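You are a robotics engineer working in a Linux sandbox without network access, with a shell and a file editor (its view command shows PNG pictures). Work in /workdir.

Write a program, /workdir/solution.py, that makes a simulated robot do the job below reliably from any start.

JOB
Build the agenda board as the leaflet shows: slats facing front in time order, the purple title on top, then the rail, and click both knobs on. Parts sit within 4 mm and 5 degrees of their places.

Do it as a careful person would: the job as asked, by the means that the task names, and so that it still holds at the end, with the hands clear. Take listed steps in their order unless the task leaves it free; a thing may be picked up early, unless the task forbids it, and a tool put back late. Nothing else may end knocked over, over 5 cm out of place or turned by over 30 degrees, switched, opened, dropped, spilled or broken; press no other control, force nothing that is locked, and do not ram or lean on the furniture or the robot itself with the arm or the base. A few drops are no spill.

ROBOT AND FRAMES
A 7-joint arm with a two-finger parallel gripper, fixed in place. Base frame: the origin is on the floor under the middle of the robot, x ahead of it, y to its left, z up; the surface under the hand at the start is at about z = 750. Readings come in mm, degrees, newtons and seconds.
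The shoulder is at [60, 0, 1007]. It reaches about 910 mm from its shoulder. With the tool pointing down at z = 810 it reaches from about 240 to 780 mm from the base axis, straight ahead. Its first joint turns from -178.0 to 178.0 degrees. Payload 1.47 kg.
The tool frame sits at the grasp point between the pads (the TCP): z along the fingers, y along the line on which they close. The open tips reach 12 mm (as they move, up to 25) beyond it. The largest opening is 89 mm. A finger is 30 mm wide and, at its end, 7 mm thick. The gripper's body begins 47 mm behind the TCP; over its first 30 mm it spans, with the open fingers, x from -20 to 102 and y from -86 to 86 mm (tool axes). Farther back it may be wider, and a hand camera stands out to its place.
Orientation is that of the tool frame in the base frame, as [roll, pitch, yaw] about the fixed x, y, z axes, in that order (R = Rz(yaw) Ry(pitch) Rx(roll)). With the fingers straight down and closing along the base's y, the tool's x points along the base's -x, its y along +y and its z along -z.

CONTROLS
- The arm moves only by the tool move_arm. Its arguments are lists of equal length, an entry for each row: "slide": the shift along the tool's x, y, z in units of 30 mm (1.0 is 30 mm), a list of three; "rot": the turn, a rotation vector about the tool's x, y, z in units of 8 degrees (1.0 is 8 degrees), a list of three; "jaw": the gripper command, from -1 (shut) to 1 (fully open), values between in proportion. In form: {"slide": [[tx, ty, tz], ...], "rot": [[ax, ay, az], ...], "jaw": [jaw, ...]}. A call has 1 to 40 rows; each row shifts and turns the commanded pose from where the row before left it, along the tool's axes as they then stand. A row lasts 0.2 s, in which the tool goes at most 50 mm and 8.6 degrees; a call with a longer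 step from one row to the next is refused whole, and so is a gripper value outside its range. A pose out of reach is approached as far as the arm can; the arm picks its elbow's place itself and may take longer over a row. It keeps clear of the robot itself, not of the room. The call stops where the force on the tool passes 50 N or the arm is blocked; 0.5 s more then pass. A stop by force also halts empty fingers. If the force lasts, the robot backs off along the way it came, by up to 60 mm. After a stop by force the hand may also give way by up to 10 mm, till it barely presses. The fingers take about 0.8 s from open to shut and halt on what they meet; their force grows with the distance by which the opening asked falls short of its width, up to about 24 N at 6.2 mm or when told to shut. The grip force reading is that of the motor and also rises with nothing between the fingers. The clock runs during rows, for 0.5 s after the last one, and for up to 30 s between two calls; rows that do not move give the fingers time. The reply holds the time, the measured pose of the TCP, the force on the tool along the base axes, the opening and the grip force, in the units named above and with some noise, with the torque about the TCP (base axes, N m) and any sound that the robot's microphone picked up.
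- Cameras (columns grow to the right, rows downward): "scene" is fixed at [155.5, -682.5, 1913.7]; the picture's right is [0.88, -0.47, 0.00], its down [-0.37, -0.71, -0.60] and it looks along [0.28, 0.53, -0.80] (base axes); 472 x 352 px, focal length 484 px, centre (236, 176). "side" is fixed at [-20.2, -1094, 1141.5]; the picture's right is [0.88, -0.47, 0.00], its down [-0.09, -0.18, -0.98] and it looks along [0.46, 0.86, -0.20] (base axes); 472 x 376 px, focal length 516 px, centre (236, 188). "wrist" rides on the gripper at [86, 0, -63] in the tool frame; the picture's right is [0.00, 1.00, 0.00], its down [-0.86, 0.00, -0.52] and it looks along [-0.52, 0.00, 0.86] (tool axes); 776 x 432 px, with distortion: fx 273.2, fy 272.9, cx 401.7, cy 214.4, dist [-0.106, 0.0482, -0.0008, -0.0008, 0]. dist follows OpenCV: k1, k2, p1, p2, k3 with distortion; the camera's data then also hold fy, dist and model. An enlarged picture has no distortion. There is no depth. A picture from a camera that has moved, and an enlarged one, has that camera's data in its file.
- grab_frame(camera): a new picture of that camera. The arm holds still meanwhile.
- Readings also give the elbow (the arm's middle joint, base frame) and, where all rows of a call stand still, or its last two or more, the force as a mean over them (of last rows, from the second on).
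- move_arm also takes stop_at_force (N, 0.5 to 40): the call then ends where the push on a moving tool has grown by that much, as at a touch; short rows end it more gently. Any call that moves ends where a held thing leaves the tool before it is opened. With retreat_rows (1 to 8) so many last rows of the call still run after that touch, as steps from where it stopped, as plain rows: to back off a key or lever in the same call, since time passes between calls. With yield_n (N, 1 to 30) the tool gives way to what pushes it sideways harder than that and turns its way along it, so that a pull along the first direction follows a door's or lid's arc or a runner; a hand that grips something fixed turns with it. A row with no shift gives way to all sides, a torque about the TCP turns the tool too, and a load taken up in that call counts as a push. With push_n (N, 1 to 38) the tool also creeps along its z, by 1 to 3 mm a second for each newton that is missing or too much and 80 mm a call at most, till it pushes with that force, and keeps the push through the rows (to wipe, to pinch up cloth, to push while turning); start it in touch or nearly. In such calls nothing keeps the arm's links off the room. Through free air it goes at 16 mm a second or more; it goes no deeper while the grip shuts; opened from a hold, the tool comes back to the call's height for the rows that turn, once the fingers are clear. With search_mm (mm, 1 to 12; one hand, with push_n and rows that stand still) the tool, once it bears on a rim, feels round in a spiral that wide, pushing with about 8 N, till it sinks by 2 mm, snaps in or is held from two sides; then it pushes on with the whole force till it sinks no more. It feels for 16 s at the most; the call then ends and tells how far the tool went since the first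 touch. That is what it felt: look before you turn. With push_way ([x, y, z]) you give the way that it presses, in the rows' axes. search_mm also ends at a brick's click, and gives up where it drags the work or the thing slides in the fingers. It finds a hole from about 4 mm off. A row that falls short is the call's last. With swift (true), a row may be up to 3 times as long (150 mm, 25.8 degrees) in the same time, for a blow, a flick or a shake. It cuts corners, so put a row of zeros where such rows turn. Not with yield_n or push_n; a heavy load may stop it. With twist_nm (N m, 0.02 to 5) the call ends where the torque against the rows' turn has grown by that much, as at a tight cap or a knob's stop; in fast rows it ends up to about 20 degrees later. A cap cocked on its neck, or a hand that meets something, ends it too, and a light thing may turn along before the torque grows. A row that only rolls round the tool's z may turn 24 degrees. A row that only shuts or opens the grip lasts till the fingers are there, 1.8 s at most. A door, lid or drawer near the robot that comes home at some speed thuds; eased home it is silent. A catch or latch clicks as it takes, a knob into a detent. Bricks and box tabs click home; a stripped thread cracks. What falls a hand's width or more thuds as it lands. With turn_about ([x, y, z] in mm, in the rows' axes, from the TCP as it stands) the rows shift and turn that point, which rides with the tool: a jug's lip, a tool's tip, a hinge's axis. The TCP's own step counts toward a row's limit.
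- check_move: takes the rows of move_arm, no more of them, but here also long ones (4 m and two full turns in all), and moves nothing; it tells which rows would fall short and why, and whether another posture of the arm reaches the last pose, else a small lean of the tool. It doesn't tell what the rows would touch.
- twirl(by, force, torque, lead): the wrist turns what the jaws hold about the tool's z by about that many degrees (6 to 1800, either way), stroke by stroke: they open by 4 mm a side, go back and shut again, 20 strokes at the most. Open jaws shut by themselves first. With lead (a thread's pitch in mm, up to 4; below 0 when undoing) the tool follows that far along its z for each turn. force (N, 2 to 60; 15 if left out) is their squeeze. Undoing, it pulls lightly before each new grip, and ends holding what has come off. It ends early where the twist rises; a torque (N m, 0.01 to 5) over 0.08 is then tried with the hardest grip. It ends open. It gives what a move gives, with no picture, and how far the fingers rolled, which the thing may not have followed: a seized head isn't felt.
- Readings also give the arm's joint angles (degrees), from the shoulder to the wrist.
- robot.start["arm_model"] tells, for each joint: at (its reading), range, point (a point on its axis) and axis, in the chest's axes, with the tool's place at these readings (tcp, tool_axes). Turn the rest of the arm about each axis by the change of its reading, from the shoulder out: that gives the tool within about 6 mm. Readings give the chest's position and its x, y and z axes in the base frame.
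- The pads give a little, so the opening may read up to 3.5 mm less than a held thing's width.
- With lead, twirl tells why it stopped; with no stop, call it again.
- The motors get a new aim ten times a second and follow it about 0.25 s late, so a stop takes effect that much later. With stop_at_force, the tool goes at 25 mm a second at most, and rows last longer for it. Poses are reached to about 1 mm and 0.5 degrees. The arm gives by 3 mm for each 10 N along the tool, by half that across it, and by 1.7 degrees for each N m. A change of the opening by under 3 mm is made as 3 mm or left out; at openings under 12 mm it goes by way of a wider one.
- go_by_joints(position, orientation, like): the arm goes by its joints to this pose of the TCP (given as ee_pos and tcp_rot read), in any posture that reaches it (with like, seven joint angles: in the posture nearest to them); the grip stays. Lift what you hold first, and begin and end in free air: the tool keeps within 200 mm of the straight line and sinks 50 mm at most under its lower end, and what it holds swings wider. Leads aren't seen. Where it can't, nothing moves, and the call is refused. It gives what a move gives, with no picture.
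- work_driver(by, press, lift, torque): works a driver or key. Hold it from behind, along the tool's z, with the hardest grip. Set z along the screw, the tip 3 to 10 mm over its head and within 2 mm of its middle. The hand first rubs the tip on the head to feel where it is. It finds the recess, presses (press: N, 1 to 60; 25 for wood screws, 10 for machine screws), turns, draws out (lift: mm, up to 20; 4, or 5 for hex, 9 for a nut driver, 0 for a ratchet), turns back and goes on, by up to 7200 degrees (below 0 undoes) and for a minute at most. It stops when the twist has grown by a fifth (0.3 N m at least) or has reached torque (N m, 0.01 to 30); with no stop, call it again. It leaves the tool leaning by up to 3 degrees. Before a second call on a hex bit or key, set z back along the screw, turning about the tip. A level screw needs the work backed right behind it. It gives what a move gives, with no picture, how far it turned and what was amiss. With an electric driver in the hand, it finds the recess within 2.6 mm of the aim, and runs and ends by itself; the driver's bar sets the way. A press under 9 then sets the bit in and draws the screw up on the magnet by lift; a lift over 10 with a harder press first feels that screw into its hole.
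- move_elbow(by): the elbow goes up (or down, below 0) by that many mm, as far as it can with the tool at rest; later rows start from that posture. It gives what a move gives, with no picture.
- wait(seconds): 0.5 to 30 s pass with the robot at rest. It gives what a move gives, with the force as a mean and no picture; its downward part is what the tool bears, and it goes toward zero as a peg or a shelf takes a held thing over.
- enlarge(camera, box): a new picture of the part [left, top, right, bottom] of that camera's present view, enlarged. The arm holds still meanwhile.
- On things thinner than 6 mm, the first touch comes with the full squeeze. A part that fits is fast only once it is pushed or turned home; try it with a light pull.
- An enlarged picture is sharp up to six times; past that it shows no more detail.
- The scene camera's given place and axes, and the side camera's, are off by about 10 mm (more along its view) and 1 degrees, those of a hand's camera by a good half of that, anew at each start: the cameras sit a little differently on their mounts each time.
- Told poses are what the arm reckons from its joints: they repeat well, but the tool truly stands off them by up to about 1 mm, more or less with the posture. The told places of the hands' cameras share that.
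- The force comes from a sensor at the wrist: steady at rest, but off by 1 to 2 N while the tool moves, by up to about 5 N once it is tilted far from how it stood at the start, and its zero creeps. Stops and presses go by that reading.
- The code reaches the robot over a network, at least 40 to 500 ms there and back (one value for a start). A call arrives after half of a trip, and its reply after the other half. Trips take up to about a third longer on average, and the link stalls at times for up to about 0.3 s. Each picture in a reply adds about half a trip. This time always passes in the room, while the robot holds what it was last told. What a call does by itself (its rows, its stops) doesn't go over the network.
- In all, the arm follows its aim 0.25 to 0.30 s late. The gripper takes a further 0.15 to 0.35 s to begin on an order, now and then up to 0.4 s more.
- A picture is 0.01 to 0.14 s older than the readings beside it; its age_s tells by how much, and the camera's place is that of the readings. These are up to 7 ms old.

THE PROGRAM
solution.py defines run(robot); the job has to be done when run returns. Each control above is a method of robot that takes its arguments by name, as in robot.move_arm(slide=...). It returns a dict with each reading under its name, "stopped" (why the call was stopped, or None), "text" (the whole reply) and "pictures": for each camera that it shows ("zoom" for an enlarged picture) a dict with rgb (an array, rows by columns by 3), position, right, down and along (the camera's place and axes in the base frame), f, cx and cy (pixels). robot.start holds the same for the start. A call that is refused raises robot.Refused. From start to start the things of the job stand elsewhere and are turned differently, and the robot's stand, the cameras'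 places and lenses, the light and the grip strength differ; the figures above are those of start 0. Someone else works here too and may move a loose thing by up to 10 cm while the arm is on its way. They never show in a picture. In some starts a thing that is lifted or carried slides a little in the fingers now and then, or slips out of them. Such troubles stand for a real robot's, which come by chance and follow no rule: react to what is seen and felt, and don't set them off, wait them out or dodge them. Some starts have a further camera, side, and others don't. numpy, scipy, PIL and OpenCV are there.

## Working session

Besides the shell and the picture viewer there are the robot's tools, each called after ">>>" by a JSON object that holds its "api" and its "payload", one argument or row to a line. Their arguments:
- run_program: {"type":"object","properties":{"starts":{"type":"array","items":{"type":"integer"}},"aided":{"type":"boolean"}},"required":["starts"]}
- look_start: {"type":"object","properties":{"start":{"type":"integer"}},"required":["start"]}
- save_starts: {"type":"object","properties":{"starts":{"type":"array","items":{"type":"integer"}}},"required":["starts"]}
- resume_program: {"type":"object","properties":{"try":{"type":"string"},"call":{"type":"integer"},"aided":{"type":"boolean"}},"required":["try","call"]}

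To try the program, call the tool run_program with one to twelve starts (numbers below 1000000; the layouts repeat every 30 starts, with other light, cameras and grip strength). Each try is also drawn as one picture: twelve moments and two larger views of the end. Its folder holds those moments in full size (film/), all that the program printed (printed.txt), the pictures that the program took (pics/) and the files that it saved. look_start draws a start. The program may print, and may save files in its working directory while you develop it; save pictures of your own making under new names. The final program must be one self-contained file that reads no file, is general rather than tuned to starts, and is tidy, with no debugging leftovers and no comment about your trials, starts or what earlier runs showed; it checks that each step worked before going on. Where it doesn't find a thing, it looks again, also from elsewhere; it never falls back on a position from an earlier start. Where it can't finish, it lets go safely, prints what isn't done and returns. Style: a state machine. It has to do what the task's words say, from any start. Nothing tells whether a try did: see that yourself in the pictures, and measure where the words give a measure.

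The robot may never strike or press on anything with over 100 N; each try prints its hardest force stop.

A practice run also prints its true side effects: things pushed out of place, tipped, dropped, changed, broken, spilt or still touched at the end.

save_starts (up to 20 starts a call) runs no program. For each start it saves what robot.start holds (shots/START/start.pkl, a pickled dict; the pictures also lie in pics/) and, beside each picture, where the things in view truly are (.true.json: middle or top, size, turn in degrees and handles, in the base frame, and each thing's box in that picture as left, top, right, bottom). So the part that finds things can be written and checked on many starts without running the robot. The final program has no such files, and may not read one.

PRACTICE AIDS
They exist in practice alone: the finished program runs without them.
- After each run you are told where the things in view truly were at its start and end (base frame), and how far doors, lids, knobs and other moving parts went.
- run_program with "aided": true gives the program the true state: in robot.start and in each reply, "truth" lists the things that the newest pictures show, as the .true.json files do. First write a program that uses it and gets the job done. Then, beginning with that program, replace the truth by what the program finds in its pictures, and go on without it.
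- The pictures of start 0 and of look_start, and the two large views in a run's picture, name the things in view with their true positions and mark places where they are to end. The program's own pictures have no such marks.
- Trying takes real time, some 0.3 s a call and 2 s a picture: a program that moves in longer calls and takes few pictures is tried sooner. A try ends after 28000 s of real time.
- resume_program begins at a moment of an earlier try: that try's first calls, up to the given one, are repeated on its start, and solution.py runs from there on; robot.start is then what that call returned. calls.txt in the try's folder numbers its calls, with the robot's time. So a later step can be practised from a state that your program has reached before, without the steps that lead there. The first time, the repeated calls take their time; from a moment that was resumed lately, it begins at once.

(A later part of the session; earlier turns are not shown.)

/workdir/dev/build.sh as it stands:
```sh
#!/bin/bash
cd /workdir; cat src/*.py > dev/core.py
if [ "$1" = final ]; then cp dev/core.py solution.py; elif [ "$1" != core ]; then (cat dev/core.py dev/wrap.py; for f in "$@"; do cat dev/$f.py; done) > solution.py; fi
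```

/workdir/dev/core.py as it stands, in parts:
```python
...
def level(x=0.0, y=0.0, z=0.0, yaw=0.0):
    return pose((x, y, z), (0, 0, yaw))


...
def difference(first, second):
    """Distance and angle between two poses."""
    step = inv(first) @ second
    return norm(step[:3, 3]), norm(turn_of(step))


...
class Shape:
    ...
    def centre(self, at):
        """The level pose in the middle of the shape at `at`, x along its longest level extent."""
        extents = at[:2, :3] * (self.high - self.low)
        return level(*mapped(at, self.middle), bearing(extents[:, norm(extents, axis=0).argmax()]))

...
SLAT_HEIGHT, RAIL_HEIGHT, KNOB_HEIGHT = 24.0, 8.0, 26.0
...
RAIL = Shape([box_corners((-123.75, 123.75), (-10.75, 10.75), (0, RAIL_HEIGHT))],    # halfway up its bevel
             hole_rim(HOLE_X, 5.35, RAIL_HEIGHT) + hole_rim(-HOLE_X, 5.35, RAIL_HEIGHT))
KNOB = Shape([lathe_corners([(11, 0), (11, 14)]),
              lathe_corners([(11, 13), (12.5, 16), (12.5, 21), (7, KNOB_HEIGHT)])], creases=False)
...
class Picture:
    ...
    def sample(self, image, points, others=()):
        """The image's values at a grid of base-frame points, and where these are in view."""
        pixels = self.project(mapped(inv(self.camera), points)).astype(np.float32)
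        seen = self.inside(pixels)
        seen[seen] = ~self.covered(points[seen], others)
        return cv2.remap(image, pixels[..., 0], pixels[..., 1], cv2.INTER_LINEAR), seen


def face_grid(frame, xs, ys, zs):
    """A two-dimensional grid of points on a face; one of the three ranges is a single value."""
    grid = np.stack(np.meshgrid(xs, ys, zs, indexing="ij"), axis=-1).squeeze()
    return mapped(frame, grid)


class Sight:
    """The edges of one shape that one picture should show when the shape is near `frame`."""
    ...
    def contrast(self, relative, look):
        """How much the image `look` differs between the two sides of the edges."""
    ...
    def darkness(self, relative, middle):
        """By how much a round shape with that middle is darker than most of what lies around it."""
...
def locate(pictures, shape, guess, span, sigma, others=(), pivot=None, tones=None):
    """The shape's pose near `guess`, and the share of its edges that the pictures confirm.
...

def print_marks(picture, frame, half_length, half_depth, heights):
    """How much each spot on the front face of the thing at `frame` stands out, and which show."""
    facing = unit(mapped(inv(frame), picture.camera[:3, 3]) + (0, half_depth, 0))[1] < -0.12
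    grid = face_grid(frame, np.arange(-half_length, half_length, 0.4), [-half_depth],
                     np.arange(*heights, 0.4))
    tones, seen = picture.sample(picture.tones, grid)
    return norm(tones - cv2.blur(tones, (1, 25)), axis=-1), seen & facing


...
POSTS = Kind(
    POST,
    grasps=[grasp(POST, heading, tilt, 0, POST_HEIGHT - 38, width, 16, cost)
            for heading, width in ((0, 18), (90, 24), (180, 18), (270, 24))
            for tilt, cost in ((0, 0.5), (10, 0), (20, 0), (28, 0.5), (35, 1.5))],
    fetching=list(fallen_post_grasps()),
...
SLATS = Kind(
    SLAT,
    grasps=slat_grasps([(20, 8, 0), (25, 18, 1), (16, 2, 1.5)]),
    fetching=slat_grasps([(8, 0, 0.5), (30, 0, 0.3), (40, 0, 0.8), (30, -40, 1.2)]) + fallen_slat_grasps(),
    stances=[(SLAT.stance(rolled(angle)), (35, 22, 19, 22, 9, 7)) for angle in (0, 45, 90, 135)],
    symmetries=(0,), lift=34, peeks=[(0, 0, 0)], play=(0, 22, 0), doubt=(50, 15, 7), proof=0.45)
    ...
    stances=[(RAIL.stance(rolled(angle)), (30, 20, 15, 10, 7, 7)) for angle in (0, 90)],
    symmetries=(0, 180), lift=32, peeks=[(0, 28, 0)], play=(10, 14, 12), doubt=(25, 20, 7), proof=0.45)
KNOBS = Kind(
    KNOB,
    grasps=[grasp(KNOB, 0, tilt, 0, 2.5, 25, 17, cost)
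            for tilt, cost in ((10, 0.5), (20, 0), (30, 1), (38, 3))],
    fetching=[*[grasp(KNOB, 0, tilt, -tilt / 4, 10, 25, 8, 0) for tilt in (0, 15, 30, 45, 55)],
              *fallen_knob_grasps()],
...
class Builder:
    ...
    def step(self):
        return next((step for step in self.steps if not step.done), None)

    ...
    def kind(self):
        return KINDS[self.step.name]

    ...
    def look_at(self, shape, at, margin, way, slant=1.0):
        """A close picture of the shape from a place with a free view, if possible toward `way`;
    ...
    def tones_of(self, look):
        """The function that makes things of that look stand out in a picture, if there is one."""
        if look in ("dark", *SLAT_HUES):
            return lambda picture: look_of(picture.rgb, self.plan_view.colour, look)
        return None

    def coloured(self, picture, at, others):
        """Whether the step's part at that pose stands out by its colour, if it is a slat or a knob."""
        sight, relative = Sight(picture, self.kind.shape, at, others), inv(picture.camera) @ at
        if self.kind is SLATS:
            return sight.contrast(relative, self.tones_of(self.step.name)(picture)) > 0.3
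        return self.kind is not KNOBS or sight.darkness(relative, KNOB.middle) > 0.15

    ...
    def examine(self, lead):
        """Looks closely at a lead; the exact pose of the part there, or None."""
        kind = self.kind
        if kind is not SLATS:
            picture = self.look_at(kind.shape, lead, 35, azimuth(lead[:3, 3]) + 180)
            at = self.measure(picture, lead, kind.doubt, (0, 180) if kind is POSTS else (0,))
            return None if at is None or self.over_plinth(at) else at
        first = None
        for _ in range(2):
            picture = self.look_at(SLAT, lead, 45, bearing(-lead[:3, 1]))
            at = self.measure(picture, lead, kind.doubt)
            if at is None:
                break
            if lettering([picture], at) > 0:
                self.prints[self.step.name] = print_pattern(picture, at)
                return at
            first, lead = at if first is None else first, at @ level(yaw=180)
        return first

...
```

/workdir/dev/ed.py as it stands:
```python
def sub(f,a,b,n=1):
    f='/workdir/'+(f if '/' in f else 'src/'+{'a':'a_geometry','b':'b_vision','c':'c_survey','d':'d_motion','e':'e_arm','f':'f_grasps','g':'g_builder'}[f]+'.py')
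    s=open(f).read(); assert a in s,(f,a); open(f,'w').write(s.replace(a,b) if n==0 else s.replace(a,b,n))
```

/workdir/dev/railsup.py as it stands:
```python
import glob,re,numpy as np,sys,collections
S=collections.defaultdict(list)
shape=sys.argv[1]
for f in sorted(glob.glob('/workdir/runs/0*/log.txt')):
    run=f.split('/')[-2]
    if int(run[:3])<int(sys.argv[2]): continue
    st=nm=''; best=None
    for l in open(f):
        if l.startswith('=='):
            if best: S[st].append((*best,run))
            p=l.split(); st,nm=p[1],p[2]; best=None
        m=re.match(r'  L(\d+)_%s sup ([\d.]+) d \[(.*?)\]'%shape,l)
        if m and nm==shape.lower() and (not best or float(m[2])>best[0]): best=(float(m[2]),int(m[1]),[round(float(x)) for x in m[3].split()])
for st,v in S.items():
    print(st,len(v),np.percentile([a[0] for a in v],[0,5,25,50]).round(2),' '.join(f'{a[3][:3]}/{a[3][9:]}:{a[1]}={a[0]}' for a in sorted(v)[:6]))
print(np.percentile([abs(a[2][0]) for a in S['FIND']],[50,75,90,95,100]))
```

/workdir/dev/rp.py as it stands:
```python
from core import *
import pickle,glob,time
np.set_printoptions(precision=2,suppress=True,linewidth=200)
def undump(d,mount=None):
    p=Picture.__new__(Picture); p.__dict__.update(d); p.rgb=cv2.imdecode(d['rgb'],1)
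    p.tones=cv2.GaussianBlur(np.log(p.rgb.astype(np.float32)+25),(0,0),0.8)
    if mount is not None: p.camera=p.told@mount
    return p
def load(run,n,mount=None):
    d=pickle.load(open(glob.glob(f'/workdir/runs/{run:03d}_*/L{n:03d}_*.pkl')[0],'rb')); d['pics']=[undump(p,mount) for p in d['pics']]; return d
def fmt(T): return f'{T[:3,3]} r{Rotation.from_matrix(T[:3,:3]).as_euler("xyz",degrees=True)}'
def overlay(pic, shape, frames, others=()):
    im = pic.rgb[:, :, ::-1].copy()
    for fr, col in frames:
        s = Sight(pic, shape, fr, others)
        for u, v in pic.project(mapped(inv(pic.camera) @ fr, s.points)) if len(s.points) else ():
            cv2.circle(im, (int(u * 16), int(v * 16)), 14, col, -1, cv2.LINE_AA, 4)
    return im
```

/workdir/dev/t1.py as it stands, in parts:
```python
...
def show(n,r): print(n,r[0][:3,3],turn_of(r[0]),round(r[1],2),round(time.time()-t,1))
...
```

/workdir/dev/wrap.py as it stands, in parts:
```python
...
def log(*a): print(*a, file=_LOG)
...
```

```bash
cd /workdir/dev; python3 - <<'E'
import glob,re
for f in sorted(glob.glob('/workdir/runs/0*/log.txt')):
    run=f.split('/')[-2]
    if int(run[:3])<30: continue
    st=nm='';v=[]
    for l in open(f):
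        if l.startswith('=='):
            if len(v)>2: print(run,' '.join(v),'->',l.split()[1])
            st,nm=l.split()[1:3]; v=[]
        m=re.match(r'  L(\d+)_RAIL sup ([\d.]+)',l)
        if m and st=='FIND': v.append(f'{m[1]}={m[2]}')
E
cat exp3.py
```

```text
035_start148 094=0.15 095=0.15 096=0.20 097=0.95 098=1.00 099=0.89 100=0.98 101=0.46 102=0.54 103=0.51 104=0.55 105=0.71 106=0.72 107=0.70 108=0.73 109=0.49 110=0.59 111=0.39 112=0.73 -> PLAN
035_start148 116=0.87 117=0.89 118=0.88 119=0.90 120=0.73 121=0.74 122=0.75 123=0.72 124=0.55 125=0.52 126=0.47 127=0.62 -> PLAN
042_start159 094=0.83 095=0.84 096=0.78 097=0.85 098=0.83 099=0.84 100=0.78 101=0.85 102=0.40 103=0.40 104=0.54 105=0.24 -> FIND

# ======================= dev experiment: repeated drops (mode by plinth position) =======================
_X = dict(n=0, rng=None, other=None, t=None)
def _drop(self, tool, opening):
    self.travel(within_reach(tool))
    a = self.arm; side = toward(_X['rng'].uniform(0, 360)) * _X['rng'].uniform(0, _X['speed'])
    if self.kind is not KNOBS: side[:] = 0
    rows = np.array([pose(k * side) @ a.aim for k in (1, 2, 3)])
    steps = inv(np.array([a.aim, *rows[:-1]])) @ rows
    a._note(a.robot.move_arm(slide=(steps[:, :3, 3] / 30).tolist(), rot=[[0, 0, 0]] * 3, jaw=[2 * (a.width + opening) / FULL_OPENING - 1] * 3))
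    a.aim = rows[-1]; a.follow([a.aim] * 4); a.follow([a.aim] * 4)
    _X['n'] += 1; log('DROPPED', _X['n'], self.step.name, _fmt(a.tool @ self.held))
    self.setbacks, self.failures = 0, []
    raise Trouble("injected drop")
_carry = Builder.carry
def _carry2(self):
    if _X['rng'] is None: _X.update(rng=np.random.default_rng(int(abs(self.plinth[0, 3] * 1000))), speed=0, seen=set())
    rng, i = _X['rng'], self.steps.index(self.step)
    if i in _X['seen'] or self.step.name not in ('teal', 'yellow', 'red', 'rail'): return _carry(self)
    _X['seen'].add(i)
    place = self.placing(self.move.grasp)[0]
    at = self.plinth @ level(rng.uniform(-60, 60), rng.choice((-1, 1)) * rng.uniform(15, 100), POST_TOP + 35, rng.normal(0, 15)) @ level(yaw=bearing((inv(self.plinth) @ place)[:3, 0]))
    _drop(self, at @ inv(self.held), 10)
Builder.carry = _carry2
_finish = Builder.finish
def _finish2(self):
    st = self.step
    if st is not None and self.held is None and st.name in SLAT_HUES:
        log('OUTCOME failed', st.name); print('failed', st.name)
        rest = [s for s in self.steps if not s.done and s.name in SLAT_HUES]
        for s, seat in zip(rest[1:], [s.seat for s in rest]): s.seat = seat
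        self.steps.remove(st); self.setbacks, self.troubled, self.failures = 0, None, []
        self.arm.rise_to(1040)
        return State.FIND
    return _finish(self)
Builder.finish = _finish2
_ls = leaflet_steps
def leaflet_steps(p): return _ls(p)[:10]
```

```bash
cd /workdir/dev; python3 railsup.py POST 35; python3 railsup.py KNOB 35; python3 railsup.py RAIL 43; grep -n "coloured" ../src/*.py; grep -n "def close_picture" -A22 ../src/e_arm.py
```

```text
FIND 66 [0.64 0.76 0.82 0.84] 044/173:211=0.64 044/177:9=0.74 042/160:9=0.75 043/160:11=0.75 042/152:11=0.78 045/184:11=0.79
PICK 126 [0.73 0.76 0.83 0.86] 035/143:20=0.73 045/175:20=0.73 043/163:20=0.74 044/173:20=0.75 044/175:22=0.75 035/145:20=0.76
GAUGE 125 [0.81 0.84 0.88 0.89] 045/187:80=0.81 043/165:14=0.82 042/158:14=0.83 042/159:14=0.83 044/173:14=0.83 045/183:14=0.84
INSERT 122 [0.67 0.81 0.85 0.89] 035/148:15=0.67 043/168:15=0.75 042/157:15=0.78 043/160:15=0.78 043/164:15=0.8 043/154:15=0.81
RELEASE 122 [0.73 0.79 0.83 0.87] 044/175:27=0.73 042/157:21=0.74 044/174:26=0.77 035/142:17=0.78 044/175:18=0.79 043/167:19=0.79
CHECK 122 [0.82 0.85 0.87 0.89] 035/139:28=0.82 035/145:19=0.83 044/171:26=0.83 044/180:30=0.84 035/145:33=0.84 035/146:19=0.85
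[1.   2.   3.   3.75 5.  ]
FIND 221 [0.32 0.49 0.74 0.77] 043/164:108=0.32 043/166:110=0.32 044/175:368=0.32 042/155:99=0.34 042/154:97=0.36 042/154:109=0.38
PICK 192 [0.   0.42 0.8  0.83] 043/154:90=0.0 035/142:92=0.0 042/154:94=0.0 043/166:98=0.0 043/164:106=0.0 044/175:365=0.0
GAUGE 223 [0.54 0.69 0.77 0.82] 046/152:1293=0.54 046/140:2360=0.58 046/140:2019=0.6 046/140:2022=0.61 044/179:101=0.63 046/140:2358=0.63
INSERT 124 [0.65 0.71 0.8  0.82] 045/188:229=0.65 044/173:605=0.68 045/184:101=0.69 035/143:126=0.7 045/175:128=0.7 042/160:398=0.7
CHECK 118 [0.69 0.8  0.83 0.87] 035/146:100=0.69 043/164:121=0.77 043/151:115=0.78 042/151:156=0.78 035/146:113=0.79 044/178:161=0.79
[ 1.  4.  7. 10. 18.]
FIND 37 [0.45 0.8  0.89 0.92] 048/198:109=0.45 043/154:81=0.68 045/187:200=0.83 044/174:87=0.85 044/175:344=0.85 044/173:584=0.85
PICK 37 [0.55 0.97 1.   1.  ] 048/198:110=0.55 045/183:86=0.97 045/175:107=0.97 045/184:88=0.98 044/171:90=0.99 044/175:345=0.99
GAUGE 37 [0.48 0.97 0.99 0.99] 048/198:113=0.48 044/170:91=0.96 045/189:91=0.97 044/172:83=0.98 044/174:89=0.98 043/162:131=0.98
INSERT 37 [0.64 0.78 0.91 0.96] 048/198:115=0.64 043/160:155=0.74 044/171:92=0.79 043/163:130=0.82 043/168:96=0.83 043/167:86=0.84
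RELEASE 37 [0.62 0.86 0.93 0.97] 048/198:119=0.62 045/184:92=0.83 043/154:86=0.87 043/160:159=0.9 043/169:86=0.92 043/161:86=0.93
CHECK 37 [0.56 0.82 0.91 0.94] 048/198:126=0.56 044/170:96=0.78 044/173:591=0.83 043/165:119=0.84 045/184:94=0.85 045/185:90=0.86
[1.  2.  3.  3.4 5. ]
../src/g_builder.py:211:    def coloured(self, picture, at, others):
../src/g_builder.py:226:        return at if support > kind.proof and self.coloured(picture, at, others) else None
../src/g_builder.py:288:        if not any(self.coloured(view, at, others) for view in views):
156:    def close_picture(self, points, margin):
157-        """An enlarged picture of the points, as far as they are in view, and `margin` mm around."""
158-        around = (points[:, None] + margin * np.vstack([np.eye(3), -np.eye(3)])).reshape(-1, 3)
159-        pixels = self.wide_angle.project(mapped(inv(self.tool @ self.lens @ self.mount), around))
160-        size = self.wide_angle.size
161-        low, high = np.clip(pixels.min(axis=0), 0, size), np.clip(pixels.max(axis=0), 0, size)
162-        half = np.maximum(high - low, size / 6) / 2
163-        middle = np.clip((low + high) / 2, half, size - half)
164-        corners = np.rint([*middle - half, *middle + half]).astype(int).tolist()
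165-        return self._picture(self.robot.enlarge(camera="wrist", box=corners)["pictures"]["zoom"])
166-
167-    def overlook(self, eye, target, turn=0.0):
168-        """The tool pose that puts the camera at `eye`, or as near as it gets, looking at `target`;
169-        `turn` is the camera's heading relative to the way from the robot."""
170-        eye = eye + max(0.0, NEAREST_EYE - norm((eye - SHOULDER)[:2])) * toward(azimuth(eye))
171-        heading = azimuth(eye) + turn
172-        ahead = np.degrees(np.arctan2((target - eye) @ toward(heading), eye[2] - target[2]))
173-        tool = aimed((0, 0, 0), heading, np.clip(ahead + 18, 0, 45))
174-        tool[:3, 3] = eye - mapped(tool, self.lens[:3, 3])
175-        return within_reach(tool)
```

```bash
cd /workdir/dev; cat > e1.py <<'E'
from ed import sub
sub('f', 'play=(10, 14, 12), doubt=(25, 20, 7), proof=0.45)', 'play=(10, 14, 12), doubt=(65, 20, 7), proof=0.55)')
sub('g', '''    def coloured(self, picture, at, others):
        """Whether the step's part at that pose stands out by its colour, if it is a slat or a knob."""
        sight, relative = Sight(picture, self.kind.shape, at, others), inv(picture.camera) @ at
        if self.kind is SLATS:
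            return sight.contrast(relative, self.tones_of(self.step.name)(picture)) > 0.3
        return self.kind is not KNOBS or sight.darkness(relative, KNOB.middle) > 0.15
''', '''    def looks_right(self, picture, at, others):
        """Whether the step's part at that pose has its look, since other things may have edges
        like its own: a slat its colour, a knob its black, the rail its plain top."""
        sight, relative = Sight(picture, self.kind.shape, at, others), inv(picture.camera) @ at
        if self.kind is SLATS:
            return sight.contrast(relative, self.tones_of(self.step.name)(picture)) > 0.3
        if self.kind is KNOBS:
            return sight.darkness(relative, KNOB.middle) > 0.15
        return self.kind is POSTS or at[2, 2] < 0.7 or streaks_on_rail(picture, at, others) < 0.5
''')
sub('g', 'self.coloured(picture, at, others)', 'self.looks_right(picture, at, others)')
sub('g', 'self.coloured(view, at, others)', 'self.looks_right(view, at, others)')
sub('g', 'picture = self.look_at(kind.shape, lead, 35, azimuth', 'picture = self.look_at(kind.shape, lead, max(35, kind.doubt[0]), azimuth')
sub('b', '''def print_marks(picture,''', '''def streaks_on_rail(picture, at, others):
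    """How much the tones differ across the top of a rail at that pose; 0 if it doesn't show."""
    grid = face_grid(at, np.arange(-100, 101, 2), np.arange(-8, 9), [RAIL_HEIGHT])
    tones, seen = picture.sample(picture.tones, grid, others)
    spreads = np.ptp(tones[seen.all(axis=1)], axis=1).max(axis=-1)
    return np.median(spreads) if len(spreads) else 0.0


def print_marks(picture,''')
E
python3 e1.py; grep -n "coloured" *.py | grep -v "^core\|^e1" | head; ./build.sh; cat > r4.py <<'E'
from rp import *
import re
for f in sorted(glob.glob('/workdir/runs/04[3-8]*/log.txt')):
    run=f.split('/')[-2]; st=''
    for l in open(f):
        if l.startswith('=='): st=l.split()[1]
        m=re.match(r'  L(\d+)_RAIL sup ([\d.]+)',l)
        if m and st=='FIND':
            try: d=pickle.load(open(f'/workdir/runs/{run}/L{m[1]}_RAIL.pkl','rb'))
            except FileNotFoundError: continue
            p=undump(d['pics'][0]); out=[]
            for sh in (0,-55,55):
                g=(d['guess'] if '198' not in run else d['guess'])@level(sh*('198' not in run))
                t=time.time()
                at,s=locate([p],RAIL,g,(65,20,0,0,0,7),(65,20,.7,.2,.2,7),d['others'],RAIL.centre(g))
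                out.append(f"{s:.2f}/{difference(at,d['at'])[0]:.1f}")
            print(run,m[2],*out,round(streaks_on_rail(p,at,d['others']),2),round(time.time()-t,1))
E
timeout 500 python3 r4.py
```

```text
043_start151 0.92 0.92/0.0 0.92/0.0 0.92/0.0 0.03 0.5
043_start154 0.68 0.72/0.8 0.81/0.6 0.81/0.7 0.05 0.5
043_start160 0.86 0.86/0.0 0.86/0.0 0.86/0.0 0.04 0.6
043_start161 0.90 0.90/0.0 0.90/0.0 0.90/0.0 0.05 0.6
043_start162 0.92 0.92/0.0 0.92/0.0 0.92/0.0 0.05 0.5
043_start163 0.89 0.87/0.0 0.86/0.0 0.87/0.0 0.05 0.5
043_start164 0.94 0.94/0.0 0.94/0.0 0.94/0.0 0.04 0.4
043_start165 0.89 0.89/0.0 0.89/0.0 0.89/0.0 0.07 0.7
043_start166 0.95 0.95/0.0 0.95/0.0 0.95/0.0 0.04 0.5
043_start167 0.92 0.92/0.0 0.92/0.0 0.92/0.0 0.06 0.7
043_start168 0.90 0.90/0.0 0.90/0.0 0.90/0.0 0.05 0.6
043_start169 0.96 0.96/0.0 0.96/0.0 0.93/0.1 0.03 0.5
044_start170 0.88 0.88/0.0 0.88/0.0 0.88/0.0 0.06 0.6
044_start171 0.93 0.93/0.0 0.93/0.0 0.93/0.0 0.05 0.5
044_start172 0.92 0.92/0.0 0.92/0.0 0.92/0.0 0.07 0.5
044_start173 0.85 0.85/0.0 0.85/0.0 0.85/0.0 0.04 0.6
044_start174 0.85 0.85/0.0 0.85/0.0 0.85/0.0 0.03 0.5
044_start175 0.85 0.86/0.0 0.85/0.0 0.86/0.1 0.04 0.5
044_start176 0.87 0.87/0.0 0.87/0.0 0.87/0.0 0.04 0.4
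044_start177 0.91 0.91/0.0 0.91/0.0 0.91/0.0 0.01 0.4
044_start178 0.89 0.89/0.0 0.89/0.0 0.89/0.0 0.01 0.4
044_start179 0.91 0.91/0.0 0.91/0.0 0.91/0.0 0.05 0.4
044_start180 0.92 0.92/0.2 0.92/0.2 0.92/0.2 0.04 0.3
044_start181 0.95 0.95/0.0 0.95/0.0 0.95/0.0 0.05 0.3
045_start175 0.93 0.93/0.0 0.93/0.0 0.93/0.0 0.02 0.3
045_start182 0.93 0.93/0.0 0.93/0.0 0.93/0.0 0.05 0.3
045_start183 0.94 0.94/0.0 0.94/0.0 0.94/0.0 0.01 0.4
045_start184 0.92 0.93/0.2 0.93/0.2 0.91/0.4 0.04 0.5
045_start185 0.92 0.92/0.0 0.92/0.0 0.92/0.0 0.05 0.5
045_start186 0.93 0.93/0.0 0.93/0.0 0.93/0.0 0.06 0.5
045_start187 0.83 0.85/0.3 0.85/0.3 0.85/0.3 0.01 0.5
045_start188 0.93 0.93/0.0 0.93/0.0 0.93/0.0 0.05 0.5
045_start189 0.93 0.93/0.0 0.93/0.0 0.93/0.0 0.05 0.5
045_start190 0.92 0.92/0.0 0.92/0.0 0.92/0.0 0.07 0.6
045_start191 0.93 0.93/0.0 0.93/0.0 0.93/0.0 0.04 0.5
045_start192 0.92 0.92/0.0 0.92/0.0 0.92/0.0 0.06 0.5
048_start198 0.45 0.75/65.4 0.75/65.4 0.75/65.4 0.05 0.6
```

>>> {"api": "run_program", "payload": {
  "starts": [198,228,205,206,207,208,209,210,211,212,213,214]
}}

```text
start 198: the program ran to its end; ended at 652 s after 365 calls; force stops 0; side effects: none; picture: runs/049_start198/film.png
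truly, at the start (base frame, mm): agenda plinth middle [616.0, 261.0, 768.0], turned -12.0 degrees; grooved post middle [749.0, 10.0, 864.0], turned -85.0 degrees; grooved post middle [755.0, -50.0, 864.0], turned 95.0 degrees; blue slat middle [500.0, 484.0, 768.0], turned -84.0 degrees; teal slat middle [601.0, 494.0, 768.0], turned -84.0 degrees; green slat middle [432.0, 478.0, 768.0], turned -84.0 degrees; yellow slat middle [533.0, 488.0, 768.0], turned -84.0 degrees; orange slat middle [398.0, 474.0, 768.0], turned -84.0 degrees; red slat middle [567.0, 491.0, 768.0], turned -84.0 degrees; purple slat middle [466.0, 481.0, 768.0], turned -84.0 degrees; top rail middle [483.0, -17.0, 768.0], turned -74.0 degrees; black knob middle [580.0, -8.0, 763.0], turned 122.0 degrees; black knob middle [543.0, -195.0, 763.0], turned 124.0 degrees
truly, at the end (base frame, mm): agenda plinth middle [616.0, 261.0, 768.0], turned -12.0 degrees; grooved post middle [512.0, 282.0, 866.0], turned -12.0 degrees; grooved post middle [720.0, 239.0, 866.0], turned 168.0 degrees; blue slat middle [616.0, 261.0, 798.0], turned -12.0 degrees; teal slat middle [617.0, 261.0, 822.0], turned -12.0 degrees; green slat middle [617.0, 260.0, 846.0], turned -12.0 degrees; yellow slat middle [617.0, 261.0, 870.0], turned -12.0 degrees; orange slat middle [616.0, 261.0, 894.0], turned -12.0 degrees; red slat middle [616.0, 261.0, 918.0], turned -12.0 degrees; purple slat middle [617.0, 261.0, 942.0], turned -12.0 degrees; top rail middle [616.0, 261.0, 959.0], turned -12.0 degrees; black knob middle [724.0, 238.0, 976.0], turned 124.0 degrees; black knob middle [508.0, 283.0, 976.0], turned 127.0 degrees; rail rest middle [483.0, -17.0, 757.0], turned -74.0 degrees; slat rack middle [502.0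, 485.0, 757.0], turned -84.0 degrees; post block middle [752.0, -20.0, 768.0], turned -85.0 degrees
The agenda board is built.

start 228: the program ran to its end; ended at 627 s after 354 calls; force stops 0; side effects: none; picture: runs/049_start228/film.png
truly, at the start (base frame, mm): agenda plinth middle [616.0, 261.0, 768.0], turned -12.0 degrees; grooved post middle [749.0, 10.0, 864.0], turned -85.0 degrees; grooved post middle [755.0, -50.0, 864.0], turned 95.0 degrees; blue slat middle [500.0, 484.0, 768.0], turned -84.0 degrees; teal slat middle [601.0, 494.0, 768.0], turned -84.0 degrees; green slat middle [432.0, 478.0, 768.0], turned -84.0 degrees; yellow slat middle [533.0, 488.0, 768.0], turned -84.0 degrees; orange slat middle [398.0, 474.0, 768.0], turned -84.0 degrees; red slat middle [567.0, 491.0, 768.0], turned -84.0 degrees; purple slat middle [466.0, 481.0, 768.0], turned -84.0 degrees; top rail middle [483.0, -17.0, 768.0], turned -74.0 degrees; black knob middle [580.0, -8.0, 763.0], turned 122.0 degrees; black knob middle [543.0, -195.0, 763.0], turned 124.0 degrees; rail rest middle [483.0, -17.0, 757.0], turned -74.0 degrees; post block middle [752.0, -20.0, 768.0], turned -85.0 degrees; red plug middle [598.0, -285.0, 756.0], turned -90.0 degrees
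truly, at the end (base frame, mm): agenda plinth middle [616.0, 261.0, 768.0], turned -12.0 degrees; grooved post middle [512.0, 282.0, 866.0], turned -12.0 degrees; grooved post middle [720.0, 239.0, 866.0], turned 168.0 degrees; blue slat middle [617.0, 261.0, 798.0], turned -12.0 degrees; teal slat middle [616.0, 261.0, 822.0], turned -12.0 degrees; green slat middle [617.0, 261.0, 846.0], turned -12.0 degrees; yellow slat middle [617.0, 260.0, 870.0], turned -12.0 degrees; orange slat middle [617.0, 261.0, 894.0], turned -12.0 degrees; red slat middle [617.0, 260.0, 918.0], turned -12.0 degrees; purple slat middle [617.0, 260.0, 942.0], turned -12.0 degrees; top rail middle [615.0, 261.0, 959.0], turned -12.0 degrees; black knob middle [724.0, 238.0, 976.0], turned 124.0 degrees; black knob middle [508.0, 283.0, 976.0], turned 126.0 degrees; rail rest middle [483.0, -17.0, 757.0], turned -74.0 degrees; slat rack middle [499.0, 484.0, 757.0], turned -85.0 degrees; post block middle [752.0, -20.0, 768.0], turned -85.0 degrees
The agenda board is built.

start 205: the program ran to its end; ended at 733 s after 349 calls; force stops 0; side effects: none; picture: runs/049_start205/film.png
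truly, at the start (base frame, mm): agenda plinth middle [475.0, 178.0, 768.0], turned 152.0 degrees; grooved post middle [674.0, -88.0, 864.0], turned -122.0 degrees; grooved post middle [642.0, -138.0, 864.0], turned 58.0 degrees; blue slat middle [592.0, 418.0, 768.0], turned -87.0 degrees; teal slat middle [694.0, 423.0, 768.0], turned -87.0 degrees; green slat middle [524.0, 414.0, 768.0], turned -87.0 degrees; yellow slat middle [626.0, 419.0, 768.0], turned -87.0 degrees; orange slat middle [490.0, 413.0, 768.0], turned -87.0 degrees; red slat middle [660.0, 421.0, 768.0], turned -87.0 degrees; purple slat middle [558.0, 416.0, 768.0], turned -87.0 degrees; top rail middle [489.0, -109.0, 768.0], turned -106.0 degrees; black knob middle [565.0, -161.0, 763.0], turned -90.0 degrees; black knob middle [605.0, -207.0, 763.0], turned 89.0 degrees
truly, at the end (base frame, mm): agenda plinth middle [475.0, 178.0, 768.0], turned 152.0 degrees; grooved post middle [569.0, 128.0, 866.0], turned 152.0 degrees; grooved post middle [382.0, 228.0, 866.0], turned -28.0 degrees; blue slat middle [475.0, 179.0, 798.0], turned 152.0 degrees; teal slat middle [475.0, 178.0, 822.0], turned 152.0 degrees; green slat middle [476.0, 178.0, 846.0], turned 152.0 degrees; yellow slat middle [476.0, 178.0, 870.0], turned 152.0 degrees; orange slat middle [475.0, 178.0, 894.0], turned 152.0 degrees; red slat middle [476.0, 178.0, 918.0], turned 152.0 degrees; purple slat middle [476.0, 178.0, 942.0], turned 152.0 degrees; top rail middle [476.0, 178.0, 959.0], turned 152.0 degrees; black knob middle [378.0, 230.0, 976.0], turned -118.0 degrees; black knob middle [573.0, 126.0, 976.0], turned 122.0 degrees; slat rack middle [594.0, 418.0, 757.0], turned -87.0 degrees
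The agenda board is built.

start 206: the program ran to its end; ended at 574 s after 321 calls; force stops 0; side effects: none; picture: runs/049_start206/film.png
truly, at the start (base frame, mm): agenda plinth middle [566.0, 76.0, 768.0], turned 151.0 degrees; grooved post middle [648.0, -136.0, 864.0], turned -113.0 degrees; grooved post middle [625.0, -191.0, 864.0], turned 67.0 degrees; blue slat middle [562.0, 329.0, 768.0], turned -79.0 degrees; teal slat middle [662.0, 349.0, 768.0], turned -79.0 degrees; green slat middle [495.0, 316.0, 768.0], turned -79.0 degrees; yellow slat middle [595.0, 336.0, 768.0], turned -79.0 degrees; orange slat middle [462.0, 309.0, 768.0], turned -79.0 degrees; red slat middle [629.0, 342.0, 768.0], turned -79.0 degrees; purple slat middle [529.0, 322.0, 768.0], turned -79.0 degrees; top rail middle [419.0, -217.0, 768.0], turned -73.0 degrees; black knob middle [773.0, -251.0, 763.0], turned 106.0 degrees; black knob middle [561.0, -303.0, 763.0], turned 89.0 degrees; post block middle [637.0, -163.0, 768.0], turned -113.0 degrees; rail rest middle [419.0, -217.0, 757.0], turned -73.0 degrees; slat rack middle [562.0, 329.0, 757.0], turned -79.0 degrees
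truly, at the end (base frame, mm): agenda plinth middle [566.0, 76.0, 768.0], turned 151.0 degrees; grooved post middle [658.0, 24.0, 866.0], turned 151.0 degrees; grooved post middle [473.0, 128.0, 866.0], turned -29.0 degrees; blue slat middle [565.0, 76.0, 798.0], turned 151.0 degrees; teal slat middle [566.0, 76.0, 822.0], turned 151.0 degrees; green slat middle [566.0, 76.0, 846.0], turned 151.0 degrees; yellow slat middle [567.0, 76.0, 870.0], turned 151.0 degrees; orange slat middle [566.0, 76.0, 894.0], turned 151.0 degrees; red slat middle [566.0, 76.0, 918.0], turned 151.0 degrees; purple slat middle [566.0, 76.0, 942.0], turned 151.0 degrees; top rail middle [565.0, 76.0, 959.0], turned -29.0 degrees; black knob middle [662.0, 22.0, 976.0], turned 91.0 degrees; black knob middle [470.0, 130.0, 976.0], turned 89.0 degrees; slat rack middle [563.0, 329.0, 757.0], turned -79.0 degrees
The agenda board is built.

start 207: the program ran to its end; ended at 510 s after 329 calls; force stops 0; side effects: none; picture: runs/049_start207/film.png
truly, at the start (base frame, mm): agenda plinth middle [555.0, 60.0, 768.0], turned -8.0 degrees; grooved post middle [743.0, -77.0, 864.0], turned -56.0 degrees; grooved post middle [777.0, -127.0, 864.0], turned 124.0 degrees; blue slat middle [544.0, 285.0, 768.0], turned -66.0 degrees; teal slat middle [638.0, 325.0, 768.0], turned -66.0 degrees; green slat middle [482.0, 258.0, 768.0], turned -66.0 degrees; yellow slat middle [576.0, 298.0, 768.0], turned -66.0 degrees; orange slat middle [451.0, 244.0, 768.0], turned -66.0 degrees; red slat middle [607.0, 312.0, 768.0], turned -66.0 degrees; purple slat middle [513.0, 271.0, 768.0], turned -66.0 degrees; top rail middle [404.0, -160.0, 768.0], turned -69.0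 degrees; black knob middle [589.0, -232.0, 763.0], turned 115.0 degrees; black knob middle [645.0, -232.0, 763.0], turned -170.0 degrees; slat rack middle [544.0, 285.0, 757.0], turned -66.0 degrees; rail rest middle [404.0, -160.0, 757.0], turned -69.0 degrees; agenda board leaflet middle [839.0, 263.0, 883.0], turned -86.0 degrees
truly, at the end (base frame, mm): agenda plinth middle [555.0, 60.0, 768.0], turned -8.0 degrees; grooved post middle [450.0, 75.0, 866.0], turned -8.0 degrees; grooved post middle [659.0, 45.0, 866.0], turned 171.0 degrees; blue slat middle [555.0, 60.0, 798.0], turned -8.0 degrees; teal slat middle [555.0, 60.0, 822.0], turned -8.0 degrees; green slat middle [555.0, 60.0, 846.0], turned -8.0 degrees; yellow slat middle [556.0, 60.0, 870.0], turned -8.0 degrees; orange slat middle [555.0, 60.0, 894.0], turned -8.0 degrees; red slat middle [555.0, 60.0, 918.0], turned -9.0 degrees; purple slat middle [555.0, 60.0, 942.0], turned -9.0 degrees; top rail middle [554.0, 60.0, 959.0], turned -9.0 degrees; black knob middle [446.0, 76.0, 976.0], turned 136.0 degrees; black knob middle [663.0, 44.0, 976.0], turned -164.0 degrees; rail rest middle [404.0, -160.0, 757.0], turned -69.0 degrees; slat rack middle [544.0, 285.0, 757.0], turned -66.0 degrees
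The agenda board is built.

start 208: the program ran to its end; ended at 531 s after 331 calls; force stops 0; side effects: none; picture: runs/049_start208/film.png
truly, at the start (base frame, mm): agenda plinth middle [577.0, -17.0, 768.0], turned -169.0 degrees; grooved post middle [798.0, -166.0, 864.0], turned -93.0 degrees; grooved post middle [795.0, -226.0, 864.0], turned 87.0 degrees; blue slat middle [643.0, 214.0, 768.0], turned -78.0 degrees; teal slat middle [742.0, 235.0, 768.0], turned -78.0 degrees; green slat middle [576.0, 200.0, 768.0], turned -78.0 degrees; yellow slat middle [676.0, 221.0, 768.0], turned -78.0 degrees; orange slat middle [543.0, 193.0, 768.0], turned -78.0 degrees; red slat middle [709.0, 228.0, 768.0], turned -78.0 degrees; purple slat middle [609.0, 207.0, 768.0], turned -78.0 degrees; top rail middle [502.0, -345.0, 768.0], turned -71.0 degrees; black knob middle [695.0, -432.0, 763.0], turned 57.0 degrees; black knob middle [621.0, -395.0, 763.0], turned -61.0 degrees; slat rack middle [643.0, 214.0, 757.0], turned -78.0 degrees
truly, at the end (base frame, mm): agenda plinth middle [577.0, -17.0, 768.0], turned -169.0 degrees; grooved post middle [681.0, 3.0, 866.0], turned -169.0 degrees; grooved post middle [473.0, -38.0, 866.0], turned 11.0 degrees; blue slat middle [577.0, -17.0, 798.0], turned -169.0 degrees; teal slat middle [577.0, -17.0, 822.0], turned -169.0 degrees; green slat middle [577.0, -18.0, 846.0], turned -169.0 degrees; yellow slat middle [578.0, -17.0, 870.0], turned -169.0 degrees; orange slat middle [577.0, -17.0, 894.0], turned -169.0 degrees; red slat middle [577.0, -17.0, 918.0], turned -169.0 degrees; purple slat middle [577.0, -18.0, 942.0], turned -169.0 degrees; top rail middle [576.0, -17.0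, 959.0], turned 11.0 degrees; black knob middle [685.0, 4.0, 976.0], turned 98.0 degrees; black knob middle [469.0, -39.0, 976.0], turned -20.0 degrees; slat rack middle [643.0, 214.0, 757.0], turned -78.0 degrees
The agenda board is built.

start 209: the program ran to its end; ended at 689 s after 367 calls; force stops 0; side effects: none; picture: runs/049_start209/film.png
truly, at the start (base frame, mm): agenda plinth middle [516.0, 20.0, 768.0], turned -93.0 degrees; grooved post middle [695.0, -174.0, 864.0], turned -61.0 degrees; grooved post middle [723.0, -226.0, 864.0], turned 119.0 degrees; blue slat middle [559.0, 344.0, 768.0], turned -78.0 degrees; teal slat middle [658.0, 365.0, 768.0], turned -78.0 degrees; green slat middle [492.0, 330.0, 768.0], turned -78.0 degrees; yellow slat middle [592.0, 351.0, 768.0], turned -78.0 degrees; orange slat middle [459.0, 323.0, 768.0], turned -78.0 degrees; red slat middle [625.0, 358.0, 768.0], turned -78.0 degrees; purple slat middle [525.0, 337.0, 768.0], turned -78.0 degrees; top rail middle [498.0, -273.0, 768.0], turned -98.0 degrees; black knob middle [569.0, -265.0, 763.0], turned 12.0 degrees; black knob middle [571.0, -336.0, 763.0], turned 101.0 degrees; rail rest middle [498.0, -273.0, 757.0], turned -98.0 degrees; post block middle [709.0, -200.0, 768.0], turned -61.0 degrees
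truly, at the end (base frame, mm): agenda plinth middle [516.0, 20.0, 768.0], turned -93.0 degrees; grooved post middle [521.0, 126.0, 866.0], turned -93.0 degrees; grooved post middle [510.0, -85.0, 866.0], turned 87.0 degrees; blue slat middle [516.0, 20.0, 798.0], turned -93.0 degrees; teal slat middle [516.0, 21.0, 822.0], turned -93.0 degrees; green slat middle [516.0, 21.0, 846.0], turned -93.0 degrees; yellow slat middle [516.0, 20.0, 870.0], turned -93.0 degrees; orange slat middle [516.0, 21.0, 894.0], turned -93.0 degrees; red slat middle [516.0, 21.0, 918.0], turned -93.0 degrees; purple slat middle [516.0, 20.0, 942.0], turned -93.0 degrees; top rail middle [516.0, 20.0, 959.0], turned 87.0 degrees; black knob middle [510.0, -89.0, 976.0], turned -66.0 degrees; black knob middle [522.0, 130.0, 976.0], turned -141.0 degrees; rail rest middle [498.0, -273.0, 757.0], turned -98.0 degrees; post block middle [709.0, -200.0, 768.0], turned -61.0 degrees
CARRY: the arm was stopped on its way
The agenda board is built.

start 210: the program ran to its end; ended at 524 s after 322 calls; force stops 0; side effects: none; picture: runs/049_start210/film.png
truly, at the start (base frame, mm): agenda plinth middle [499.0, 106.0, 768.0], turned 172.0 degrees; grooved post middle [617.0, -57.0, 864.0], turned -113.0 degrees; grooved post middle [593.0, -112.0, 864.0], turned 67.0 degrees; blue slat middle [540.0, 316.0, 768.0], turned -82.0 degrees; teal slat middle [641.0, 332.0, 768.0], turned -82.0 degrees; green slat middle [473.0, 306.0, 768.0], turned -82.0 degrees; yellow slat middle [574.0, 321.0, 768.0], turned -82.0 degrees; orange slat middle [439.0, 301.0, 768.0], turned -82.0 degrees; red slat middle [607.0, 326.0, 768.0], turned -82.0 degrees; purple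 slat middle [507.0, 311.0, 768.0], turned -82.0 degrees; top rail middle [523.0, -277.0, 768.0], turned -62.0 degrees; black knob middle [746.0, -295.0, 763.0], turned 177.0 degrees; black knob middle [702.0, -355.0, 763.0], turned -126.0 degrees; rail rest middle [523.0, -277.0, 757.0], turned -62.0 degrees; post block middle [605.0, -84.0, 768.0], turned -113.0 degrees
truly, at the end (base frame, mm): agenda plinth middle [499.0, 106.0, 768.0], turned 172.0 degrees; grooved post middle [604.0, 92.0, 866.0], turned 172.0 degrees; grooved post middle [393.0, 120.0, 866.0], turned -8.0 degrees; blue slat middle [499.0, 106.0, 798.0], turned 172.0 degrees; teal slat middle [498.0, 106.0, 822.0], turned 172.0 degrees; green slat middle [500.0, 106.0, 846.0], turned 173.0 degrees; yellow slat middle [499.0, 106.0, 870.0], turned 172.0 degrees; orange slat middle [499.0, 106.0, 894.0], turned 172.0 degrees; red slat middle [499.0, 105.0, 918.0], turned 172.0 degrees; purple slat middle [500.0, 105.0, 942.0], turned 172.0 degrees; top rail middle [498.0, 106.0, 959.0], turned -8.0 degrees; black knob middle [389.0, 120.0, 976.0], turned -161.0 degrees; black knob middle [608.0, 91.0, 976.0], turned -104.0 degrees; slat rack middle [540.0, 316.0, 757.0], turned -82.0 degrees
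The agenda board is built.

start 211: the program ran to its end; ended at 760 s after 365 calls; force stops 0; side effects: none; picture: runs/049_start211/film.png
truly, at the start (base frame, mm): agenda plinth middle [528.0, 186.0, 768.0], turned 175.0 degrees; grooved post middle [723.0, -6.0, 864.0], turned -123.0 degrees; grooved post middle [690.0, -56.0, 864.0], turned 57.0 degrees; blue slat middle [534.0, 413.0, 768.0], turned -58.0 degrees; teal slat middle [620.0, 467.0, 768.0], turned -58.0 degrees; green slat middle [477.0, 377.0, 768.0], turned -58.0 degrees; yellow slat middle [563.0, 431.0, 768.0], turned -58.0 degrees; orange slat middle [448.0, 359.0, 768.0], turned -58.0 degrees; red slat middle [592.0, 449.0, 768.0], turned -58.0 degrees; purple slat middle [505.0, 395.0, 768.0], turned -58.0 degrees; top rail middle [495.0, -158.0, 768.0], turned -108.0 degrees; black knob middle [593.0, -48.0, 763.0], turned 88.0 degrees; black knob middle [777.0, -173.0, 763.0], turned 104.0 degrees; rail rest middle [495.0, -158.0, 757.0], turned -108.0 degrees
truly, at the end (base frame, mm): agenda plinth middle [528.0, 186.0, 768.0], turned 175.0 degrees; grooved post middle [634.0, 177.0, 866.0], turned 175.0 degrees; grooved post middle [422.0, 195.0, 866.0], turned -5.0 degrees; blue slat middle [527.0, 186.0, 798.0], turned 175.0 degrees; teal slat middle [529.0, 186.0, 822.0], turned 175.0 degrees; green slat middle [529.0, 185.0, 846.0], turned 175.0 degrees; yellow slat middle [529.0, 185.0, 870.0], turned 175.0 degrees; orange slat middle [529.0, 186.0, 894.0], turned 175.0 degrees; red slat middle [528.0, 186.0, 918.0], turned 175.0 degrees; purple slat middle [528.0, 185.0, 942.0], turned 175.0 degrees; top rail middle [528.0, 186.0, 959.0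], turned -5.0 degrees; black knob middle [638.0, 176.0, 976.0], turned 83.0 degrees; black knob middle [418.0, 195.0, 976.0], turned 114.0 degrees; slat rack middle [534.0, 413.0, 757.0], turned -58.0 degrees
FIND: the knob was not found
The agenda board is built.

start 212: the program ran to its end; ended at 564 s after 349 calls; force stops 0; side effects: none; picture: runs/049_start212/film.png
truly, at the start (base frame, mm): agenda plinth middle [621.0, 288.0, 768.0], turned -177.0 degrees; grooved post middle [661.0, 163.0, 864.0], turned -54.0 degrees; grooved post middle [696.0, 115.0, 864.0], turned 126.0 degrees; blue slat middle [473.0, 511.0, 768.0], turned -113.0 degrees; teal slat middle [566.0, 471.0, 768.0], turned -113.0 degrees; green slat middle [410.0, 538.0, 768.0], turned -113.0 degrees; yellow slat middle [504.0, 497.0, 768.0], turned -113.0 degrees; orange slat middle [379.0, 551.0, 768.0], turned -113.0 degrees; red slat middle [535.0, 484.0, 768.0], turned -113.0 degrees; purple slat middle [441.0, 524.0, 768.0], turned -113.0 degrees; top rail middle [576.0, 19.0, 768.0], turned -90.0 degrees; black knob middle [682.0, 9.0, 763.0], turned 89.0 degrees; black knob middle [735.0, -103.0, 763.0], turned -110.0 degrees; slat rack middle [473.0, 511.0, 757.0], turned -113.0 degrees
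truly, at the end (base frame, mm): agenda plinth middle [621.0, 288.0, 768.0], turned -177.0 degrees; grooved post middle [515.0, 282.0, 866.0], turned 4.0 degrees; grooved post middle [727.0, 295.0, 866.0], turned -177.0 degrees; blue slat middle [620.0, 288.0, 798.0], turned -177.0 degrees; teal slat middle [622.0, 289.0, 822.0], turned -177.0 degrees; green slat middle [621.0, 289.0, 846.0], turned -177.0 degrees; yellow slat middle [622.0, 289.0, 870.0], turned -177.0 degrees; orange slat middle [622.0, 288.0, 894.0], turned -177.0 degrees; red slat middle [621.0, 289.0, 918.0], turned -177.0 degrees; purple slat middle [621.0, 288.0, 942.0], turned -177.0 degrees; top rail middle [620.0, 289.0, 959.0], turned -177.0 degrees; black knob middle [731.0, 295.0, 976.0], turned 107.0 degrees; black knob middle [510.0, 282.0, 976.0], turned -46.0 degrees; slat rack middle [473.0, 510.0, 757.0], turned -113.0 degrees; post block middle [679.0, 139.0, 768.0], turned -54.0 degrees; rail rest middle [576.0, 19.0, 757.0], turned -90.0 degrees
The agenda board is built.

start 213: the program ran to its end; ended at 755 s after 367 calls; force stops 0; side effects: none; picture: runs/049_start213/film.png
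truly, at the start (base frame, mm): agenda plinth middle [555.0, 265.0, 768.0], turned -22.0 degrees; grooved post middle [687.0, 45.0, 864.0], turned -94.0 degrees; grooved post middle [683.0, -15.0, 864.0], turned 86.0 degrees; blue slat middle [496.0, 510.0, 768.0], turned -104.0 degrees; teal slat middle [595.0, 486.0, 768.0], turned -104.0 degrees; green slat middle [430.0, 526.0, 768.0], turned -104.0 degrees; yellow slat middle [529.0, 502.0, 768.0], turned -104.0 degrees; orange slat middle [397.0, 534.0, 768.0], turned -104.0 degrees; red slat middle [562.0, 494.0, 768.0], turned -104.0 degrees; purple slat middle [463.0, 518.0, 768.0], turned -104.0 degrees; top rail middle [534.0, -62.0, 768.0], turned -115.0 degrees; black knob middle [705.0, -117.0, 763.0], turned -83.0 degrees; black knob middle [786.0, -171.0, 763.0], turned 67.0 degrees; rail rest middle [534.0, -62.0, 757.0], turned -115.0 degrees; post block middle [685.0, 15.0, 768.0], turned -94.0 degrees
truly, at the end (base frame, mm): agenda plinth middle [555.0, 265.0, 768.0], turned -22.0 degrees; grooved post middle [653.0, 225.0, 866.0], turned 158.0 degrees; grooved post middle [456.0, 305.0, 866.0], turned -22.0 degrees; blue slat middle [556.0, 265.0, 798.0], turned -22.0 degrees; teal slat middle [555.0, 265.0, 822.0], turned -22.0 degrees; green slat middle [556.0, 265.0, 846.0], turned -22.0 degrees; yellow slat middle [555.0, 265.0, 870.0], turned -22.0 degrees; orange slat middle [555.0, 265.0, 894.0], turned -22.0 degrees; red slat middle [555.0, 265.0, 918.0], turned -22.0 degrees; purple slat middle [556.0, 265.0, 942.0], turned -22.0 degrees; top rail middle [555.0, 266.0, 959.0], turned 158.0 degrees; black knob middle [453.0, 307.0, 976.0], turned -90.0 degrees; black knob middle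 [657.0, 224.0, 976.0], turned 60.0 degrees; post block middle [593.0, 107.0, 768.0], turned -152.0 degrees; slat rack middle [500.0, 509.0, 757.0], turned -104.0 degrees; rail rest middle [534.0, -62.0, 757.0], turned -115.0 degrees
PICK: the post is no longer there
FIND: the post was not found
The agenda board is built.

start 214: the program ran to its end; ended at 564 s after 337 calls; force stops 0; side effects: none; picture: runs/049_start214/film.png
truly, at the start (base frame, mm): agenda plinth middle [586.0, 166.0, 768.0], turned 171.0 degrees; grooved post middle [696.0, -10.0, 864.0], turned -86.0 degrees; grooved post middle [700.0, -70.0, 864.0], turned 94.0 degrees; blue slat middle [492.0, 364.0, 768.0], turned -94.0 degrees; teal slat middle [594.0, 357.0, 768.0], turned -94.0 degrees; green slat middle [425.0, 368.0, 768.0], turned -94.0 degrees; yellow slat middle [526.0, 361.0, 768.0], turned -94.0 degrees; orange slat middle [391.0, 370.0, 768.0], turned -94.0 degrees; red slat middle [560.0, 359.0, 768.0], turned -94.0 degrees; purple slat middle [458.0, 366.0, 768.0], turned -94.0 degrees; top rail middle [558.0, -119.0, 768.0], turned -59.0 degrees; black knob middle [762.0, -184.0, 763.0], turned 96.0 degrees; black knob middle [768.0, -293.0, 763.0], turned 69.0 degrees; slat rack middle [492.0, 364.0, 757.0], turned -94.0 degrees
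truly, at the end (base frame, mm): agenda plinth middle [586.0, 166.0, 768.0], turned 171.0 degrees; grooved post middle [481.0, 182.0, 866.0], turned -8.0 degrees; grooved post middle [692.0, 150.0, 866.0], turned 171.0 degrees; blue slat middle [587.0, 166.0, 798.0], turned 171.0 degrees; teal slat middle [587.0, 166.0, 822.0], turned 171.0 degrees; green slat middle [587.0, 166.0, 846.0], turned 171.0 degrees; yellow slat middle [586.0, 166.0, 870.0], turned 171.0 degrees; orange slat middle [587.0, 166.0, 894.0], turned 171.0 degrees; red slat middle [586.0, 166.0, 918.0], turned 171.0 degrees; purple slat middle [587.0, 166.0, 942.0], turned 171.0 degrees; top rail middle [587.0, 166.0, 959.0], turned -9.0 degrees; black knob middle [477.0, 183.0, 976.0], turned 103.0 degrees; black knob middle [696.0, 149.0, 976.0], turned 106.0 degrees; slat rack middle [494.0, 364.0, 757.0], turned -93.0 degrees
FIND: the knob was not found
The agenda board is built.
```

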